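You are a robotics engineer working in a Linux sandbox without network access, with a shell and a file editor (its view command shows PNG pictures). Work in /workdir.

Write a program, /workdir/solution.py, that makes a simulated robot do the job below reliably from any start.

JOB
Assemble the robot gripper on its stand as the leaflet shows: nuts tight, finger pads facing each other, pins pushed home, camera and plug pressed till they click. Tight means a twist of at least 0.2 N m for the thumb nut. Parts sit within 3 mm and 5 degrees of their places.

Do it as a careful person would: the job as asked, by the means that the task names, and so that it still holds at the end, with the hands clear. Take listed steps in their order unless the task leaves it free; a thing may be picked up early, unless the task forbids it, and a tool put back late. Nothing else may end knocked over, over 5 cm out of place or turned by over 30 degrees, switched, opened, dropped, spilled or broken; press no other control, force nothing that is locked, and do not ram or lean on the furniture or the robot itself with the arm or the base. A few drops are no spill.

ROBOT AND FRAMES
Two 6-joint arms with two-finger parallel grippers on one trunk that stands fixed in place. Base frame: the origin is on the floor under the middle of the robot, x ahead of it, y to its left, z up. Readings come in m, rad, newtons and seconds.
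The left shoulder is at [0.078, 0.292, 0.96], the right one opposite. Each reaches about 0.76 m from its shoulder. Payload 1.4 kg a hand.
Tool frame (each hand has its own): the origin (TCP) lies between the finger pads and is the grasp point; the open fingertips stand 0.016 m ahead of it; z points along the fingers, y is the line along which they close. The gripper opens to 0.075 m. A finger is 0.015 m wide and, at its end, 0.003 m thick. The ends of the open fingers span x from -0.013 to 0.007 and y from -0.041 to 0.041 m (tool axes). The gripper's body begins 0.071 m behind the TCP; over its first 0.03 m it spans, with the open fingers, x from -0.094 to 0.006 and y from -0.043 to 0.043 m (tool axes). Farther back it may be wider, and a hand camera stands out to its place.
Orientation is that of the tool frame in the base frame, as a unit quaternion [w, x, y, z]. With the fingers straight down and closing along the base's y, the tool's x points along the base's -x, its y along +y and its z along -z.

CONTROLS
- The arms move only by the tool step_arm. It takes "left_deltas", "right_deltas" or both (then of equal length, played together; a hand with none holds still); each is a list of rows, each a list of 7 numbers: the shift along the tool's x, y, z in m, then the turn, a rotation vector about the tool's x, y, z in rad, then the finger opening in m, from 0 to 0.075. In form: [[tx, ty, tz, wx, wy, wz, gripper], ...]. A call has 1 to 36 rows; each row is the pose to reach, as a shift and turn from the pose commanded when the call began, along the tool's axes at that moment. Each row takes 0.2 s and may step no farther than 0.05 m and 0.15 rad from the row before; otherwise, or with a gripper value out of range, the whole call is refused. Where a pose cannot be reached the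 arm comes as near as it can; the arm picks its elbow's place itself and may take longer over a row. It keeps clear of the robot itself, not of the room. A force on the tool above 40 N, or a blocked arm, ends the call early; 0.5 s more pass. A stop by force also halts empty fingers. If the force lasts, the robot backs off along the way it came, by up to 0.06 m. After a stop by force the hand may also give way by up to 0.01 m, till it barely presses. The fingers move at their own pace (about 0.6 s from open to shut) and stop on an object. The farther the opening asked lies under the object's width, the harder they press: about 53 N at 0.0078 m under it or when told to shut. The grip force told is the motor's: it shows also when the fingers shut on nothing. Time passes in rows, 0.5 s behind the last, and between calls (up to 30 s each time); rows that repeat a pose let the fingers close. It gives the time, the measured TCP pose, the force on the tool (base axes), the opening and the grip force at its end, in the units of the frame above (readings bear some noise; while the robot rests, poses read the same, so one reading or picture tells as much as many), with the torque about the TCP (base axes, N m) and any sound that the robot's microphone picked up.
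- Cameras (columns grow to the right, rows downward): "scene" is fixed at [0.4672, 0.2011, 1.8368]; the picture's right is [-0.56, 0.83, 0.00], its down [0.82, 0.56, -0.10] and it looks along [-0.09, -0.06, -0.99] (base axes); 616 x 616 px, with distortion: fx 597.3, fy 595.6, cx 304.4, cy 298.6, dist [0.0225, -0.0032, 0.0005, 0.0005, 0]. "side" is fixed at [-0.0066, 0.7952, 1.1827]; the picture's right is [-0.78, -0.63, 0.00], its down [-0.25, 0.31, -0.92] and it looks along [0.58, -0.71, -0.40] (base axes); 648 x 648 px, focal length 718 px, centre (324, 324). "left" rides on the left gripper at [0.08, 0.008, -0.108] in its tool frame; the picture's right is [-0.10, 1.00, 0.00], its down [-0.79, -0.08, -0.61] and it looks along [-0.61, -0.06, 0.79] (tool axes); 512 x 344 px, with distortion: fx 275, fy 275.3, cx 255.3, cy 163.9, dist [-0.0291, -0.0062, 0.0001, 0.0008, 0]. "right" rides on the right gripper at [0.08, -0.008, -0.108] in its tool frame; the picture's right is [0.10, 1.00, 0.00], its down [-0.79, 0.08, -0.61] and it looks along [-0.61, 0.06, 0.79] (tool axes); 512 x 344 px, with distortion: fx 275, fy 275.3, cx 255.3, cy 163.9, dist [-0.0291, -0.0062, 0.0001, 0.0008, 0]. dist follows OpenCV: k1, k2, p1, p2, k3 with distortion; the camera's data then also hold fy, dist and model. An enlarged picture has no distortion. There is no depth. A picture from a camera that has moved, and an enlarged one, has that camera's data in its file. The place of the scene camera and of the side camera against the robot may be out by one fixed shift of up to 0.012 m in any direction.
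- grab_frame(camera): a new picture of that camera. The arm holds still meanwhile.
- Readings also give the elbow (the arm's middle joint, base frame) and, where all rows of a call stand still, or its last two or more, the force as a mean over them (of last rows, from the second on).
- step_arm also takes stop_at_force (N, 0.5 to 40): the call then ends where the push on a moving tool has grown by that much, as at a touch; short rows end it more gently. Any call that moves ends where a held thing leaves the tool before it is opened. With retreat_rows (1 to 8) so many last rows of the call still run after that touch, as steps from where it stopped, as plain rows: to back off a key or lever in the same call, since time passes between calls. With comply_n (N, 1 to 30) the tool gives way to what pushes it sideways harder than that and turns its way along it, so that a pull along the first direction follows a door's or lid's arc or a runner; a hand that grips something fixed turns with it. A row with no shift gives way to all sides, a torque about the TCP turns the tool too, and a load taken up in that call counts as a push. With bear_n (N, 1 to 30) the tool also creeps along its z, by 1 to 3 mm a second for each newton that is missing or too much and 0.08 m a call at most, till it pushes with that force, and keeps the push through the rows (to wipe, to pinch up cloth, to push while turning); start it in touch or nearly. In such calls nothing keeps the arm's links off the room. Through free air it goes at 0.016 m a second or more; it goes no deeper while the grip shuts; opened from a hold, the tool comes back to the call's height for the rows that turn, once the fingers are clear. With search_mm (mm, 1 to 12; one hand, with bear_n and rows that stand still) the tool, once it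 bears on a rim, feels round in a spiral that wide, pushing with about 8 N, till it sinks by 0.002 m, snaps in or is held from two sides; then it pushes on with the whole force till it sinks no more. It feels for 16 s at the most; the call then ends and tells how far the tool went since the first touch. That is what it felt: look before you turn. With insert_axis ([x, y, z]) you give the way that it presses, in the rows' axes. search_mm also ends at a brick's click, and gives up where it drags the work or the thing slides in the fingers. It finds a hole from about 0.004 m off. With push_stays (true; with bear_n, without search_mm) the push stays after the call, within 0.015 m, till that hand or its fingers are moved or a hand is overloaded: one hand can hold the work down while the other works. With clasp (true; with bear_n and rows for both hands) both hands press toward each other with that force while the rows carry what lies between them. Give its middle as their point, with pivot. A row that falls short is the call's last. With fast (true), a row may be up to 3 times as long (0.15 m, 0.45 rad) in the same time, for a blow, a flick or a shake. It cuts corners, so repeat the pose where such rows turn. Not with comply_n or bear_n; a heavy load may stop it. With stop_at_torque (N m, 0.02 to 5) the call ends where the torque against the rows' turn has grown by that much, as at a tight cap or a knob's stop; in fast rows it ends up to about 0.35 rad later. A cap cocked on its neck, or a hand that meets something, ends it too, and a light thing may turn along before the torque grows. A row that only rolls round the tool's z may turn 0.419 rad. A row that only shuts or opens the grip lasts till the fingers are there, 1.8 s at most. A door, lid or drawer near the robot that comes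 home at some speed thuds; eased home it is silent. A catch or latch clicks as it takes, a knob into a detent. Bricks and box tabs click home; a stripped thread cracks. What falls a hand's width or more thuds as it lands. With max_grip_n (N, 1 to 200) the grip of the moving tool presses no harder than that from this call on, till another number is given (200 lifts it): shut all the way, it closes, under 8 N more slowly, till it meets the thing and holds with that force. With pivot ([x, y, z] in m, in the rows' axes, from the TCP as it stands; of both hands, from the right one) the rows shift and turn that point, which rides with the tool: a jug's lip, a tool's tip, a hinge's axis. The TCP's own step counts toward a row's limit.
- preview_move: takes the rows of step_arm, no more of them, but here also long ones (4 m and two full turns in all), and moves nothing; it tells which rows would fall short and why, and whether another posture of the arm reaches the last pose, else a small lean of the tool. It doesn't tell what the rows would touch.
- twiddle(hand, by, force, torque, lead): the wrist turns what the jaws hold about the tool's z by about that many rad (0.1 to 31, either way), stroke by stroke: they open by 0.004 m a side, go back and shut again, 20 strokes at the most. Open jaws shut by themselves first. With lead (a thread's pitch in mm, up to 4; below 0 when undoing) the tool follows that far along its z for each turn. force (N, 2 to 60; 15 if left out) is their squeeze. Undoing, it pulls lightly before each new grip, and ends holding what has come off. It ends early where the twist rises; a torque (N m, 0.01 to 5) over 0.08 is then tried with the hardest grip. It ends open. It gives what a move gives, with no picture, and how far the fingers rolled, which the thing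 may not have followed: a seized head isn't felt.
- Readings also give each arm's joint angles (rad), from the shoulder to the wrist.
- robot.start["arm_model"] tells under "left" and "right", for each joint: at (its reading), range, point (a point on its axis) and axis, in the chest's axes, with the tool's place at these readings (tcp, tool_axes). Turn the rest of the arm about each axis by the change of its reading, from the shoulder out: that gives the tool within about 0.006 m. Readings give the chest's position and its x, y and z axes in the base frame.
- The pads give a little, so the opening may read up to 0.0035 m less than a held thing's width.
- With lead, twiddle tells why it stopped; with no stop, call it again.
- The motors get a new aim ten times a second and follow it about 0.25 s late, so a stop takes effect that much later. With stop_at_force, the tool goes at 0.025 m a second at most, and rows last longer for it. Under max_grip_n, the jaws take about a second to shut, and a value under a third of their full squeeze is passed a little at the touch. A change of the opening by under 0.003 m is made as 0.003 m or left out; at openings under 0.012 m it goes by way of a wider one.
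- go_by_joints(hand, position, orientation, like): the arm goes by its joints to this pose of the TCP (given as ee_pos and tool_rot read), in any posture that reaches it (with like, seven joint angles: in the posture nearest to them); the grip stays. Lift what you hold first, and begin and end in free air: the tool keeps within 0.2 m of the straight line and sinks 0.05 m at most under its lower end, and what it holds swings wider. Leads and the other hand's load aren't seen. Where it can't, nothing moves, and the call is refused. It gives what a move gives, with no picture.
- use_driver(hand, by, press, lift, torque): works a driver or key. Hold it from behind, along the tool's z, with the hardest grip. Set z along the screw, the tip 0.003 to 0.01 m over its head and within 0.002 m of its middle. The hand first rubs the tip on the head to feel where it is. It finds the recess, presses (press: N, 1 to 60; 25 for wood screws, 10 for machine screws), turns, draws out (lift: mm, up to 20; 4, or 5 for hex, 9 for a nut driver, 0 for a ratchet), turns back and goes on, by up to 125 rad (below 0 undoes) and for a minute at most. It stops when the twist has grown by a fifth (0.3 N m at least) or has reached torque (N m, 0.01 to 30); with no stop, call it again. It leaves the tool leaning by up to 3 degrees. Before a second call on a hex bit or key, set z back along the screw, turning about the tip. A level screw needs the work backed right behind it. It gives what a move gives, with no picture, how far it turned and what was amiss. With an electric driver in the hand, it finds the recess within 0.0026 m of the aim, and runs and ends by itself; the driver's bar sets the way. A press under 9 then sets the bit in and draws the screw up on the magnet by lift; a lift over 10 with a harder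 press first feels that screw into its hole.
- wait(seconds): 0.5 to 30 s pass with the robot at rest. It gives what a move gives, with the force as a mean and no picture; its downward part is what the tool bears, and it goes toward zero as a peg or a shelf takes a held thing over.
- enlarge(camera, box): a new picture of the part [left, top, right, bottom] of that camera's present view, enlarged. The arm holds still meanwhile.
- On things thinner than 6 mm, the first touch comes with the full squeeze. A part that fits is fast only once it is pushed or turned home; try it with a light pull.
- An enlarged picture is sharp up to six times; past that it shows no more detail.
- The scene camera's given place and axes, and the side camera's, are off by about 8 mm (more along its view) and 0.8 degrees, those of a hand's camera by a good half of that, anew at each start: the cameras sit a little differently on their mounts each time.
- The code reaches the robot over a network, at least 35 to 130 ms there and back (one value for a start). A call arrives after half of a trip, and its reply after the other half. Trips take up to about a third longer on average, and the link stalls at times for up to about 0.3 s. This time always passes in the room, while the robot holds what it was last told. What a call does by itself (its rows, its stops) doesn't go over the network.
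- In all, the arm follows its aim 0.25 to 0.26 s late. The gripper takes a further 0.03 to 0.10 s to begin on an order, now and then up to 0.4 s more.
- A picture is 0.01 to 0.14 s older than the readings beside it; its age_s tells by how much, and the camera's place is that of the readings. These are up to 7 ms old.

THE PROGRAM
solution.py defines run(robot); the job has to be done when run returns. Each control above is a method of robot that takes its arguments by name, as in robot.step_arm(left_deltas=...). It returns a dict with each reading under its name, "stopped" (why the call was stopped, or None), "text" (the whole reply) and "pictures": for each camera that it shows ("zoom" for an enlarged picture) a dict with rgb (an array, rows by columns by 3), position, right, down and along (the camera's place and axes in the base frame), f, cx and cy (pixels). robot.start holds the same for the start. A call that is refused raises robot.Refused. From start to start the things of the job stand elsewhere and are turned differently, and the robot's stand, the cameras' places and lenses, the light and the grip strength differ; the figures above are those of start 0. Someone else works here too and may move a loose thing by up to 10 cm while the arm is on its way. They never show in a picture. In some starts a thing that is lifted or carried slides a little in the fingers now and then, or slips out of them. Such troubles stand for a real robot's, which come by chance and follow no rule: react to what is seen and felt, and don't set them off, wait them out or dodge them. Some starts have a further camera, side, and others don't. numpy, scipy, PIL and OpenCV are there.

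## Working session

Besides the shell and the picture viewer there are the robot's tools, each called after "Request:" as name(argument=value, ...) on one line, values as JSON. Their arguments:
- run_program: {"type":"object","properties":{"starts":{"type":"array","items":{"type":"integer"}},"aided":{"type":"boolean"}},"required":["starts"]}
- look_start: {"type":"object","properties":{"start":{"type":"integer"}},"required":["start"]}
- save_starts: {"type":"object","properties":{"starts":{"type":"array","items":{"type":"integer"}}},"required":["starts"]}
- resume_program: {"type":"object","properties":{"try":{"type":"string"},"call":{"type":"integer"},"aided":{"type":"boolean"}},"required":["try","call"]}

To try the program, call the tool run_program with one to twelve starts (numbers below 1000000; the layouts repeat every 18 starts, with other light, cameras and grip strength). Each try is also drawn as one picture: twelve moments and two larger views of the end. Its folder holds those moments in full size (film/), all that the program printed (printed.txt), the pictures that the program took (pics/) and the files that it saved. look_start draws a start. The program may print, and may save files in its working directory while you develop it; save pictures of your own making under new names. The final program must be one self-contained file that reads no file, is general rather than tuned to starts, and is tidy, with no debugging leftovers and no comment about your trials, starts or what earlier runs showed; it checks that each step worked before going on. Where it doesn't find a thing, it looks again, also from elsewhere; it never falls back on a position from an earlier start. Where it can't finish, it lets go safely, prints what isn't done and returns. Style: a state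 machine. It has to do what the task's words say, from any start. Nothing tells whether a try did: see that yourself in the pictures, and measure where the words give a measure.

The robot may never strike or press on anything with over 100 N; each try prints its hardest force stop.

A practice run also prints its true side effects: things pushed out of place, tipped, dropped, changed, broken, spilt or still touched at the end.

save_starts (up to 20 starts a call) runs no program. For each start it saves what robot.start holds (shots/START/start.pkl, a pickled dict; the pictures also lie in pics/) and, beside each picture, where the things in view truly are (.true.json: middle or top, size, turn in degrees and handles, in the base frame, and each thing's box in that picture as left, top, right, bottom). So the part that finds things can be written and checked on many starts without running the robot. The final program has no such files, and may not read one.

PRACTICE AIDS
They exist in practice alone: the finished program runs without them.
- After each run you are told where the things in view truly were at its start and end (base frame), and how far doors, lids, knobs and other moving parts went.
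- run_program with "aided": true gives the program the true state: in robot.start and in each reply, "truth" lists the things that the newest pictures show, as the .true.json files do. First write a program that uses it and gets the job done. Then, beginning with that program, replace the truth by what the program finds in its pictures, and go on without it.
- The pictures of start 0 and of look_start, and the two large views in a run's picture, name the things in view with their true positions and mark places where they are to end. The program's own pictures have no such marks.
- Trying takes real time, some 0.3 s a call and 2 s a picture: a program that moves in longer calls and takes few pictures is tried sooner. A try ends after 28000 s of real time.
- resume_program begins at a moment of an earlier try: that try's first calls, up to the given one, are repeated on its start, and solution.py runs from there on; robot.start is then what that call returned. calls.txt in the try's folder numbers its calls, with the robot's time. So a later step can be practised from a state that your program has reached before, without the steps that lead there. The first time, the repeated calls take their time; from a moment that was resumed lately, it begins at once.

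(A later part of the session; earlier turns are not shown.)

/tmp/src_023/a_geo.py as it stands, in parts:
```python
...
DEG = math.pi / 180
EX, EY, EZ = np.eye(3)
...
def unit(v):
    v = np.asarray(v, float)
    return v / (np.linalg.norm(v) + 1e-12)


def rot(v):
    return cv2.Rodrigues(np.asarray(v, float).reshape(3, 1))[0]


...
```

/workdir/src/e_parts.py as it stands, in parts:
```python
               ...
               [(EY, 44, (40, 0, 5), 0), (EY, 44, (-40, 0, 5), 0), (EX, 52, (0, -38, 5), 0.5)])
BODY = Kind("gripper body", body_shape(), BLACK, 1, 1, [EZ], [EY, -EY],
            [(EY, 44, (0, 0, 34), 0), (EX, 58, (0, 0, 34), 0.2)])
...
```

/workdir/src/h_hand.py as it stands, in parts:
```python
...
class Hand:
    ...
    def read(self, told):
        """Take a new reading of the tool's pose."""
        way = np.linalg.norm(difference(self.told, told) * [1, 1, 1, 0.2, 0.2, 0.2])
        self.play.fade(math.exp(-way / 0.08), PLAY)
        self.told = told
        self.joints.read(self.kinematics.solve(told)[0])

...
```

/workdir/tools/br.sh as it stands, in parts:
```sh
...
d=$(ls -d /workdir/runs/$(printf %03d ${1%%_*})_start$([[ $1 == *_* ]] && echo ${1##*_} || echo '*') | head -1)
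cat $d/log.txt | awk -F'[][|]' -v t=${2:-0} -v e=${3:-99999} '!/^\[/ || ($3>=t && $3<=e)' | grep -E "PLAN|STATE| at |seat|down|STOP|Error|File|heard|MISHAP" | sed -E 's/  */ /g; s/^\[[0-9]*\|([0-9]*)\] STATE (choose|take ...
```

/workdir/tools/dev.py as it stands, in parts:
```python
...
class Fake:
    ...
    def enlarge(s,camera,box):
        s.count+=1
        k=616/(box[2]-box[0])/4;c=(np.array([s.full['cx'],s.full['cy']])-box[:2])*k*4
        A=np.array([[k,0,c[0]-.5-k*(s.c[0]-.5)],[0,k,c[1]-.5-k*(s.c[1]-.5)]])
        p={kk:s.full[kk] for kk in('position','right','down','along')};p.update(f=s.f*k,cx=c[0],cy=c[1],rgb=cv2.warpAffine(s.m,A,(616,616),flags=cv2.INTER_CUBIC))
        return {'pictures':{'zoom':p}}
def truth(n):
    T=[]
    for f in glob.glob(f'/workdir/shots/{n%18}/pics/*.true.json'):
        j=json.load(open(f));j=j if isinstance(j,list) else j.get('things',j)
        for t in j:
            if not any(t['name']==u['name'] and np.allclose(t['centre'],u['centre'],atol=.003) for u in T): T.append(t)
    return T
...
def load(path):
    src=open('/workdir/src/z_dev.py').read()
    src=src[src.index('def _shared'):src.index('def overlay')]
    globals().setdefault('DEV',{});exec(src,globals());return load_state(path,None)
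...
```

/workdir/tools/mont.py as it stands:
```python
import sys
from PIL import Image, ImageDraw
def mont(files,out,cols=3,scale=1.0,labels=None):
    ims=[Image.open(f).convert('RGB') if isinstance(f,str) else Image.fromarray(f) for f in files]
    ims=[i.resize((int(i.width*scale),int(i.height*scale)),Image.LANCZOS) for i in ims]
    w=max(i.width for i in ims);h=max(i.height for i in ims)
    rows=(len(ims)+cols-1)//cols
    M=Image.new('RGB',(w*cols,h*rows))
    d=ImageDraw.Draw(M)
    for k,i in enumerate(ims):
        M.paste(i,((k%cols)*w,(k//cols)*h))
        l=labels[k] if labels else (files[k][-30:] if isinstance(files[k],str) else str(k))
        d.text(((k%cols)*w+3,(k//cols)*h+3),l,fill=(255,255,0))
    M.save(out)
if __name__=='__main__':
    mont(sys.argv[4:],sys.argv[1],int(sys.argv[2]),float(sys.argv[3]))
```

View /workdir/v/a.png

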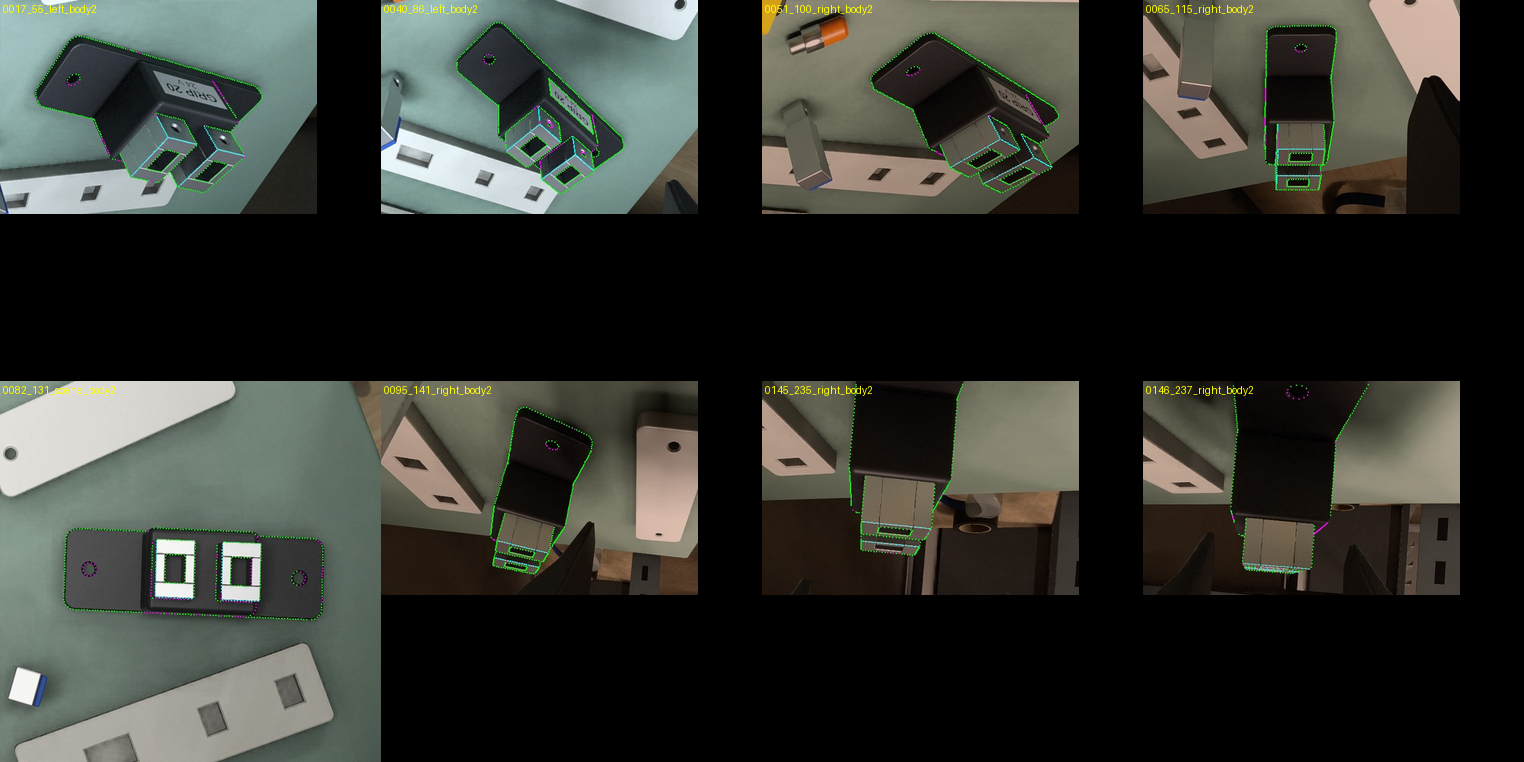

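```bash
cd /workdir; export OMP_NUM_THREADS=1; cat > /tmp/t7.py <<'E'
exec(open('/workdir/tools/dev.py').read())
out=[]
for n in range(18):
    for f in sorted(glob.glob(f'/workdir/shots/{n}/pics/*.true.json')):
        j=json.load(open(f));j=j if isinstance(j,list) else j.get('things',j)
        cam=json.load(open(f.replace('.true','')))
        for t in j:
            if t['name']=='gripper body':
                v=unit(np.array(cam['position'])-t['centre']);y=rot(EZ*t['yaw']*DEG)[:,1]
                if abs(v@y)>0.25:
                    im=cv2.imread(f.replace('.true.json','.png'));b=np.array(t['box']);c=((b[:2]+b[2:])/2)
                    s=max(b[2]-b[0],b[3]-b[1])*1.0+10
                    p=cv2.warpAffine(im,np.array([[160/s,0,80-c[0]*160/s],[0,160/s,80-c[1]*160/s]]),(160,160),flags=cv2.INTER_CUBIC)
                    p=(255*(p/255.)**0.7).astype(np.uint8)
                    cv2.putText(p,f'{n} {t["yaw"]:.0f} {v@y:.2f}',(2,12),0,0.45,(0,255,255));out.append((v@y,p))
out.sort(key=lambda e:e[0]);ims=[p for _,p in out];ims=ims[:8]+ims[-8:] if len(ims)>16 else ims
while len(ims)%8: ims.append(ims[0]*0)
cv2.imwrite('/workdir/v/a.png',np.vstack([np.hstack(ims[k:k+8]) for k in range(0,len(ims),8)]))
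E
python3 /tmp/t7.py
```

```text
Traceback (most recent call last):
  File "/tmp/t7.py", line 11, in <module>
    im=cv2.imread(f.replace('.true.json','.png'));b=np.array(t['box']);c=((b[:2]+b[2:])/2)
                                                             ~^^^^^^^
KeyError: 'box'
```

View /workdir/v/a.png

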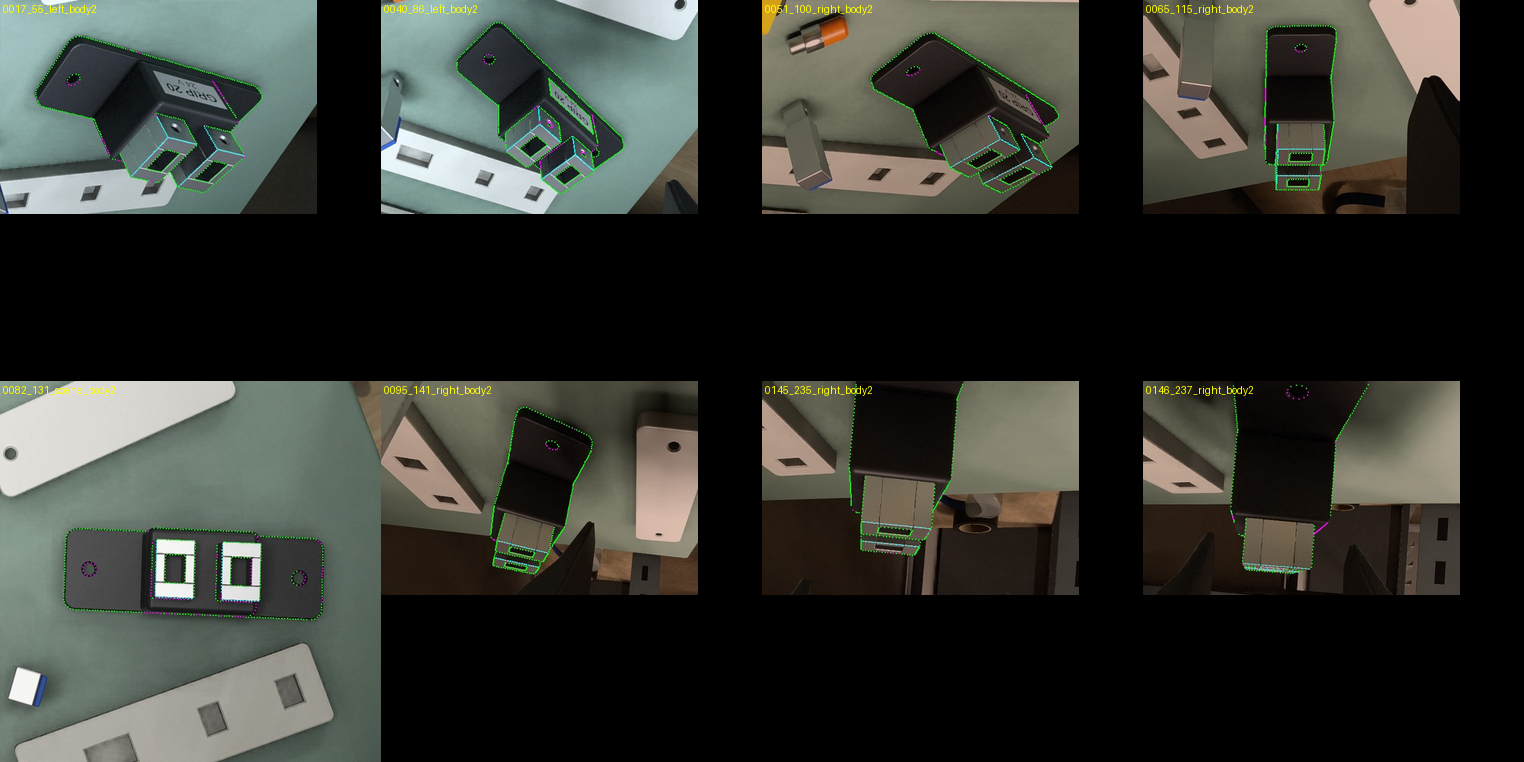

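```bash
cd /workdir; export OMP_NUM_THREADS=1; sed -i "s/if t\['name'\]=='gripper body':/if t['name']=='gripper body' and 'box' in t:/" /tmp/t7.py; python3 /tmp/t7.py
```

```text
(no output)
```

View /workdir/v/a.png

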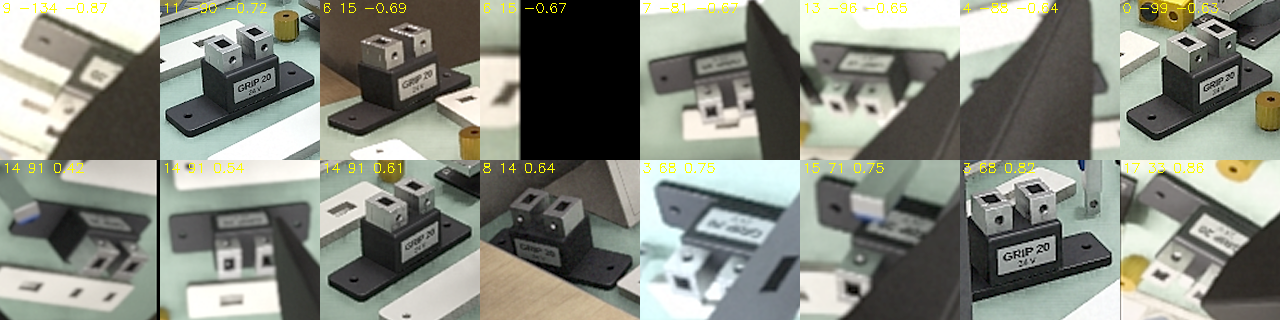

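```bash
cd /workdir; cat src/g_fit.py; grep -n "label" src/*.py | cut -c1-60
```

```text
# ---------------------------------------------------------------- fitting a shape to a picture

def coarseness(radius, reach=0):
    """How far to shrink a picture to look for a thing of this radius within this reach (pixels)."""
    need = max(radius / 20, reach / BORDER)
    return next((shrink for shrink in (1, 2, 3, 4, 6, 8, 12) if shrink >= need), 16)


def slide(picture, shape, M, S, blockers, shrink):
    """The best score that sliding the shape over the picture finds, given the covariance S of M, and its pose."""
    sight = Sight(picture, shape, M, blockers, 1.5 * shrink)
    if len(sight.X) < 8:
        return 0.0, M
    A = sight.motion(M).mean(0)
    C = A @ S @ A.T + np.eye(2) * shrink ** 2 / 4
    reach = int(min(3 * math.sqrt(np.linalg.eigvalsh(C)[1]) / shrink + 1, BORDER))
    shifts = np.stack(np.meshgrid(*[np.arange(-reach, reach + 1) * shrink] * 2), -1)
    scores = shift_scores(picture, sight.probes(M, shrink), reach, shrink)
    scores = scores - 0.025 * (shifts @ np.linalg.inv(C) * shifts).sum(-1)
    best = np.unravel_index(scores.argmax(), scores.shape)
    return float(scores[best]), nudge(M, S @ A.T @ np.linalg.solve(C, shifts[best]))


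class Fit:
    """A shape fitted to a picture, from its expected pose M in the camera's frame and the covariance S of that.

    `support` is the share of its edges that were found, `likeness` tells how well its colours fit, `shown` is the
    length of the edges that should show (m) and `surprise` the squared distance from M in deviations.
    """

    def __init__(self, picture, shape, M, S, blockers=(), begin=None):
        self.picture, self.M = picture, M if begin is None else begin
        self.support = self.likeness = self.surprise = self.merit = 0.0
        self.H, self.g = np.zeros((6, 6)), np.zeros(6)
        S = S + spread(0.02, 0.02)
        sight = self.sight = Sight(picture, shape, self.M, blockers)
        self.shown = len(sight.X) * sight.length
        if len(sight.X) < 10:
            self.shown = 0.0
            return
        radius = np.linalg.norm(np.ptp(sight.X, axis=0)) / 2
        finest = max(1.2, 0.3 * MM * sight.scale)
        width = 2.0 * coarseness(radius * sight.scale)
        if begin is None:
            B = sight.motion(M)
            wobble = math.sqrt(((B @ S) * B).sum() / len(B))
            if wobble > 2 * finest:
                self.M = self._rough(shape, S, blockers, B, coarseness(radius * sight.scale, 2 * wobble))
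            width = min(width, 1.5 * wobble)
        prior = np.linalg.inv(S)
        while True:
            width = max(width, finest)
            sight = self.sight = Sight(picture, shape, self.M, blockers)
            sight.look(self.M, 2.5 * width)
            for _ in range(3):
                H, g = sight.equations(self.M, width)
                self.M = nudge(self.M, np.linalg.solve(H + prior, g - prior @ difference(M, self.M)))
            if width == finest:
                break
            width /= 2
        if len(sight.X) < 10:
            self.shown = 0.0
            return
        H, g = sight.equations(self.M, width)
        self.H, self.g = self._tempered(H, g, radius)
        self.support, self.likeness = sight.support(self.M, 1.3 * width), sight.likeness(self.M)
        self.shown = len(sight.X) * sight.length
        self.surprise = float(difference(M, self.M) @ np.linalg.solve(S + self.bias, difference(M, self.M)))
        self.merit = self.support * (0.4 + 0.6 * self.likeness)

    def place_only(self):
        """Normal equations that tell no more than where in the picture the shape is."""
        A = self.sight.motion(self.M).mean(0)
        blur = 1.5 + 0.02 * np.linalg.norm(np.ptp(self.sight.X, axis=0)) * self.sight.scale
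        return A.T @ A / blur ** 2, np.zeros(6)

    def _rough(self, shape, S, blockers, B, shrink):
        """Slide the shape over the picture, for several values of its most doubtful other motion."""
        A = B.mean(0)
        rest = S - S @ A.T @ np.linalg.solve(A @ S @ A.T + np.eye(2), A @ S)
        sizes, ways = np.linalg.eig(rest @ np.einsum("nij,nik->jk", B, B) / len(B))
        way, size = ways[:, sizes.real.argmax()].real, math.sqrt(max(sizes.real.max(), 1e-9))
        way = way * size / math.sqrt(((B @ way) ** 2).sum() / len(B))
        count = min(int(size / shrink + 0.3), 5)
        tries = []
        for k in np.linspace(-2, 2, 2 * count + 1) if count else [0]:
            score, M = slide(self.picture, shape, nudge(self.M, k * way), S, blockers, shrink)
            tries.append((score - 0.025 * k * k, M))
        return max(tries, key=lambda entry: entry[0])[1]

    def _tempered(self, H, g, radius):
        """Edges are never seen quite where they are, however many samples agree."""
        blur = 0.06 * MM + 0.15 / self.sight.scale
        middle = self.sight.X.mean(0)
        view = middle - self.sight.eye
        bias = np.zeros((6, 6))
        bias[:3, :3] = np.eye(3) * blur ** 2 + np.outer(view, view) * ((blur / radius) ** 2 + 0.001 ** 2)
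        bias[3:, 3:] = np.eye(3) * ((1.5 * blur / radius) ** 2 + 0.001 ** 2)
        A = adjoint(pose(middle))
        self.bias = A @ bias @ A.T
        soften = np.linalg.inv(np.eye(6) + H @ self.bias)
        return soften @ H, soften @ g


def at_rest(kind, T, shift, turn, rise=0.2, tilt=0.3):
    """The covariance of a pose T that is doubtful along the bench (mm, degrees) and far less so out of it."""
    A = adjoint(inv(T) @ pose(apply(T, kind.middle)))
    return A @ spread([shift, shift, rise], [tilt, tilt, turn]) @ A.T


def laid_flat(kind, T):
    """The pose at rest on the bench that is nearest to T."""
    up = max(kind.rests + kind.rare_rests, key=lambda axis: axis @ T[2, :3])
    turn = T[:3, :3] @ kind.resting(up, 0, (0, 0))[:3, :3].T
    return kind.resting(up, heading(turn[:, 0]), apply(T, kind.middle))


def hunt(picture, camera, kind, spot, reach, blockers, thorough=False, rise=0.0):
    """The best fit of a resting thing of this kind within about `reach` mm of a spot; `camera` is the camera's pose.

    A thorough hunt also tries the rarer ways to rest, and whether the thing leans on something.
    """
    blockers = in_the_way(blockers, apply(inv(camera), spot), kind.radius + reach * MM)
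    camera = pose(-EZ * rise) @ camera
    shrink = coarseness(kind.radius * picture.f / np.linalg.norm(camera[:3, 3] - [*spot[:2], BENCH]) * 1.2)
    tries = []
    for up in kind.rests + kind.rare_rests * thorough:
        upright = abs(up[2]) == 1
        count = 1 if upright and kind.spin == 0 else 30 // (kind.spin if upright else 1)
        for yaw in np.arange(count) * 12 * DEG:
            T = kind.resting(up, yaw, spot)
            score, M = slide(picture, kind.shape, inv(camera) @ T, at_rest(kind, T, reach / 2, 0.1), blockers, shrink)
            tries.append((score, laid_flat(kind, camera @ M)))
    tries.sort(key=lambda entry: -entry[0])

    def fit(T, *doubt):
        return Fit(picture, kind.shape, inv(camera) @ T, at_rest(kind, T, 6, 12, *doubt), blockers, inv(camera) @ T)

    tried = []
    for score, T in tries:
        if len(tried) < 4 + 2 * thorough and score > 0.7 * tries[0][0] > 0:
            tried += [T] * all(angle(inv(T) @ other) > 20 * DEG for other in tried)
    fits = sorted((fit(T, 0.8, 0.5) for T in tried), key=lambda entry: -entry.merit)
    if thorough and fits and fits[0].merit < 0.6:
        for T in [camera @ flat.M for flat in fits[:3]]:
            for tilt in (0 * EX, EX, -EX, EY, -EY):
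                leaning = fit(turned(tilt * 14 * DEG, apply(T, kind.middle)) @ T, 5, 8)
                fits += [leaning] * (leaning.merit > fits[0].merit + 0.1)
    return max(fits, key=lambda entry: entry.merit, default=None)


def on_plane(picture, camera, uv, height):
    """Where the rays of some pixels meet a level plane; those that don't are sent far away."""
    rays = picture.ray(uv) @ camera[:3, :3].T
    return camera[:3, 3] + rays * (height - camera[2, 3]) / np.minimum(rays[..., 2:], -0.05)


def likely_spots(picture, camera, kind, region, rise):
    """Spots where something of this kind's size and colour stands out, best first; `region` tells where to look."""
    scale = picture.f / max((camera[2, 3] - BENCH) / max(-camera[2, 2], 0.5), 0.05)
    size = np.sort(kind.size)[1] * scale * (0.3 if kind.radius > 0.05 else 0.25)
    maps = picture.maps(1)[:, BORDER:-BORDER, BORDER:-BORDER]
    height = apply(kind.resting(kind.rests[0], 0, (0, 0)), kind.middle)[2] + rise
    spots = on_plane(picture, camera, np.stack(np.meshgrid(*map(np.arange, picture.size)), -1), height)
    hue = {WHITE: 0.3, METAL: 0.3, BLACK: 1.5}.get(kind.colour, 2.5)
    mixed = ((1 - maps[TABLE] + hue * maps[kind.colour]) / (1 + hue) * region(spots)).astype(np.float32)
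    response = cv2.GaussianBlur(mixed, (0, 0), size) - cv2.GaussianBlur(mixed, (0, 0), 2.5 * size)
    response *= cv2.GaussianBlur(maps[TABLE], (0, 0), 0.03 * scale) > 0.12
    peaks = (response == cv2.dilate(response, np.ones((2 * int(2 * size) + 3,) * 2))) & (response > 0.03)
    return spots[peaks][np.argsort(-response[peaks])]
src/i_room.py:53:        labels = ndimage.label(mask)[0]
src/i_room.py:54:        return (np.bincount(labels.ravel())
src/j_world.py:11:        self.fitted, self.trust, self.labe
src/j_world.py:21:        self.label = 0.0
src/j_world.py:159:                self._read_label(thing, f
src/j_world.py:188:    def _read_label(self, body, fit):
src/j_world.py:189:        """Only its label tells the body'
src/j_world.py:201:                body.label += side * faci
src/j_world.py:202:        if body.label < 0:
src/j_world.py:203:            body.label = -body.label
src/m_job.py:148:        sure = [thing for thing in self.loo
src/m_job.py:384:        T, label = shifted((thing.middle - 
src/m_job.py:387:        thing.label = label
src/z_dev.py:83:    for t in job.world.things: log(t.kind.na
```

```bash
cd /workdir; f() { awk -F'[][|]' -v t=$2 -v e=$3 '$3>=t && $3<=e' runs/034_start$1/log.txt | sed 's/  */ /g' | grep -E "STATE|cand|examine|servo| mv .* o |$4" | sed -E 's/ F \[.*\] o / o /; s/^\[[0-9]*\|//' | cut -c1-135; }; f 1 209 290 "fit.*camera"; echo; f 3 507 540 "fit.*nut"
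```

```text
209] STATE take
216] mv l 15 [ 3.7 159.7 -63.6 -49.9 9.8 -72. 68. ] o 68.3 0.1 
219] examine wrist camera 0.56 sur 0 0.58 [ -0.2 -0.4 0.5 -0.6 -0.2 -179.7]
219] fit#121 left camera12 sup 0.62 like 0.85 shown 137 sur 0 z3.0 d [-0. 0.1 0. 0. 0. 0.1] sd 0.5 0.7
219] mv l 3 [-2.7 -3.6 55.5 0.3 -0.2 0.1 68. ] o 68.3 0.1 
220] fit#122 left camera12 sup 0.42 like 0.81 shown 126 sur 0 z3.2 d [ 0.3 0.5 -0.1 0.1 0. 0. ] sd 0.9 0.6
220] servo [ 0. -0.2 -0.8 0.1 0.1 -0.2]
221] mv l 5 [-0.6 -1.7 39.2 0. 0.1 -0.1 68. ] o 68.3 0.0 
221] fit#123 left camera12 sup 0.32 like 0.78 shown 102 sur 1 z2.7 d [-0.3 -0.2 -0.4 -0. 0.1 -0. ] sd 0.9 0.6
221] servo [ 0.2 -0.8 2.7 0.3 0.3 -0.1]
222] mv l 1 [ 0.9 0.2 2.6 0. 0.5 0. 68. ] o 68.3 0.1 
222] mv l 1 [-2.4 -4.5 -5.6 0.7 -0.7 0.2 68. ] o 68.3 0.0 
222] mv l 1 [-1.4 3. 0.9 -0.5 -0.2 -0.5 68. ] o 68.3 0.1 
223] fit#124 left camera12 sup 0.52 like 0.84 shown 95 sur 13 z2.7 d [-0.3 -1.4 -0.8 0.1 0.3 0. ] sd 1.0 0.6
223] servo [ 1.3 -0.6 0.4 -0.2 0. -0.2]
223] mv l 1 [ 5.8 -2.1 2.9 -0.3 0.5 0.4 68. ] o 68.3 0.0 
224] mv l 1 [ 2. 0.3 1.8 -0.2 0.2 0. 68. ] o 68.3 0.1 
224] mv l 1 [-1. -0.3 -1.1 0.2 -0.4 -0.2 68. ] o 68.3 0.3 
225] fit#125 left camera12 sup 0.48 like 0.73 shown 103 sur 0 z2.6 d [-0. 0.6 -0.6 0.1 0.1 0. ] sd 0.9 0.6
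225] servo [ 1.1 0.2 -0.4 -0.1 -0.1 -0.2]
226] mv l 3 [-2. -0.6 -0.7 0.2 -0.1 0.1 0. ] o 52.8 55.4 
227] mv l 5 [-21.8 3.4 -32.7 0.1 -0.5 -0.5 0. ] o 52.8 55.7 
227] STATE carry
228] examine wrist camera 0.15 sur 4 0.26 [-0.3 8.3 -1.3 17.8 -0. 0.1]
228] fit#126 left camera12 sup 0.19 like 0.71 shown 187 sur 4 z2.1 d [-0.6 0.3 1.3 0.9 0.3 -0.2] sd 1.8 1.6
228] STATE put_back
228] STATE set_down
229] mv l 1 [ 1.6 -2.5 4.5 0.3 -0.3 0.2 0. ] o 52.8 55.4 
230] examine wrist camera 0.15 sur 7 0.27 [-0.3 6.6 -1.2 14.4 0.1 -0.1]
230] fit#127 left camera12 sup 0.19 like 0.66 shown 208 sur 7 z2.1 d [-0.5 1.3 1.9 2.7 0.1 -0.1] sd 1.9 1.7
231] fit#130 left camera12 sup 0.19 like 0.67 shown 209 sur 7 z2.1 d [-0.5 1.5 1.6 2.9 0.1 -0.2] sd 1.9 1.7
231] servo [13.5 1. 22.7 -0.3 0.1 -0.1]
232] mv l 2 [16.8 1.8 26.2 -0.8 0.4 -0. 0. ] o 52.8 55.5 
232] mv l 1 [-4.4 -0.6 -0.2 0.4 -0.3 -0.2 0. ] o 52.8 55.9 
233] mv l 1 [-2. -1. -3.2 0.3 -0.3 0.1 0. ] o 52.8 55.9 
234] mv l 1 [-2. -0.1 -1.8 0.2 -0.2 -0.1 0. ] o 52.8 55.5 
234] fit#131 left camera12 sup 0.32 like 0.87 shown 79 sur 3 z2.6 d [-0.6 0.4 1. -0.2 0.3 -0.2] sd 1.9 1.7
234] servo [ 0.1 0.8 -0.7 -0.1 -0.1 0.1]
235] mv l 2 [19. 5.4 12.8 -1.4 2. 1.2 0. ] o 52.8 55.4 
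236] mv l 3 [-7.5 -3.2 -5.3 0.7 -1. -0.5 69.8] o 69.6 0.1 
237] mv l 6 [ -3.9 0.9 -53.5 -0.1 -0.9 -0.1 69.8] o 69.6 0.1 
238] examine wrist camera 0.39 sur 3 0.56 [ -0.2 6.2 -1.2 0.1 -24.1 178. ]
239] fit#132 left camera12 sup 0.72 like 0.73 shown 142 sur 0 z1.5 d [-0.1 -0. 0.3 -0.3 0.3 -0. ] sd 21.9 8.7
239] STATE choose
244] STATE find
246] mv l 24 [ 140.2 411.5 -334.7 -21. 14.2 -86.2 69.8] o 69.6 0.1 
259] cand scene 
260] mv l 13 [219.5 33.5 -31.6 12.5 10. 97.1 69.8] o 69.6 0.0 
261] mv l 8 [-187.2 -112. 190.5 -7.1 -10.1 3. 75. ] o 74.5 0.1 
265] fit#149 left camera12 sup 0.79 like 0.82 shown 162 sur 3 z5.7 d [-0.6 0.2 -0. -0.8 -0.3 0.1] sd 1.2 1.2
272] cand left 
273] mv l 4 [-99.6 -20.8 24.9 -10.8 0.2 -27.8 75. ] o 74.5 0.1 
276] examine wrist camera 0.69 sur 1 0.71 [ 0. 0. 0.3 0.5 -1. -180. ]
276] fit#154 left camera12 sup 0.83 like 0.72 shown 164 sur 1 z3.9 d [ 0.2 0.3 0.6 0.2 -0.4 0. ] sd 0.8 0.8
276] STATE choose
282] fit#163 scene camera12 sup 0.67 like 0.67 shown 122 sur 1 z5.9 d [-0. 0.1 -0.1 0.4 -0.1 -0.1] sd 0.6 0.7
288] STATE take

507] STATE take
509] mv r 10 [ -14.6 -102.4 110.8 -24. -19.5 -40.9 42. ] o 42.1 0.0 
512] examine thumb nut 0.59 sur 2 0.61 [ 0. -0. -0. -0.3 -0. -0.9]
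512] fit#210 right nut7 sup 0.67 like 0.79 shown 209 sur 2 z3.5 d [ 0.3 -0.2 0.1 -0.1 -0.1 -0.2] sd 0.5 1.9
513] mv r 3 [-0.8 0. 57.9 0.6 0.5 -0.3 42. ] o 42.1 0.2 
513] fit#211 right nut7 sup 0.01 like 0.00 shown 211 sur 0 z3.8 d [0.1 0.2 0.8 0. 0. 0.1] sd 0.8 1.9
513] servo [-2.4 -0.4 -4.8 0.1 -0. -0.2]
514] mv r 1 [ -1.8 -2.2 -10.2 0.5 -0. -0.1 42. ] o 42.1 0.0 
515] fit#212 right nut7 sup 0.01 like 0.00 shown 210 sur 0 z3.8 d [-0.4 0.3 0.6 0.1 0.1 0. ] sd 0.8 1.9
515] servo [-1.3 -0.7 -0.9 0.3 -0.1 -0.1]
515] STATE back_off
516] mv r 8 [ -0.1 1.2 -68.8 -0.2 -0.2 0. 42. ] o 42.1 0.1 
516] examine thumb nut 0.00 sur 0 0.02 [ 21.7 -6.5 13.1 3.6 -125.7 -125.7]
517] fit#213 right nut7 sup 0.00 like 0.00 shown 208 sur 0 z3.7 d [-0.3 0. -0. -0. -0. 0. ] sd 3.0 3.6
517] STATE choose
519] STATE find
528] cand scene nut 0.82 [ 0.601 -0.154] | holder 0.33 [0.686 0.035]
528] fit#219 scene nut13 sup 0.81 like 1.00 shown 119 sur 0 z5.9 d [ 0. -0. -0. -0. -0. 0.] sd 21.2 5.1
530] mv r 12 [-13.9 67.6 -30.6 23.4 19.9 41.3 75. ] o 74.9 0.0 
532] examine thumb nut 0.65 sur 1 0.69 [ 0.3 0.2 -0.4 0.1 0. -8.3]
532] fit#222 right nut13 sup 0.72 like 0.86 shown 196 sur 1 z4.1 d [-0. 0. -0.2 -0.1 0.2 -2.9] sd 0.6 5.0
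532] STATE choose
535] fit#228 scene nut13 sup 0.87 like 1.00 shown 24 sur 0 z5.9 d [-0. 0. 0. 0. -0. -0.1] sd 0.5 3.7
537] STATE take
540] mv r 17 [-33.6 -24.5 47.6 10.5 18.1 123. 56. ] o 56.2 0.1 
```

```bash
cd /workdir && wc -l src/*.py && cat tools/build.sh && cat exp.py && df -h . | tail -1 && ls runs | tail -8
```

```text
    76 src/a_geo.py
    74 src/b_kin.py
   182 src/c_model.py
   245 src/d_pic.py
   125 src/e_parts.py
   159 src/f_belief.py
   172 src/g_fit.py
   246 src/h_hand.py
   120 src/i_room.py
   276 src/j_world.py
   254 src/k_plan.py
    42 src/l_steps.py
   630 src/m_job.py
   110 src/z_dev.py
  2711 total
#!/bin/bash
cd /workdir
if [ "$1" = final ]; then cat src/[a-y]_*.py > solution.py; else cat src/[a-z]_*.py > solution.py; fi
python3 -m py_compile solution.py && wc -l solution.py
job=Job(robot)
DEV['until']=lambda j,s: j.mishaps>8 or DEV['calls']>2200 or time.time()-DEV['t0']>3600
job.work(job.find_stand)
save_state(job,'end')
/dev/vda        252G  8.1G   74G  10% /
030_start0
031_start0
032_start0
033_start0
034_start1
034_start2
034_start3
034_start4
```

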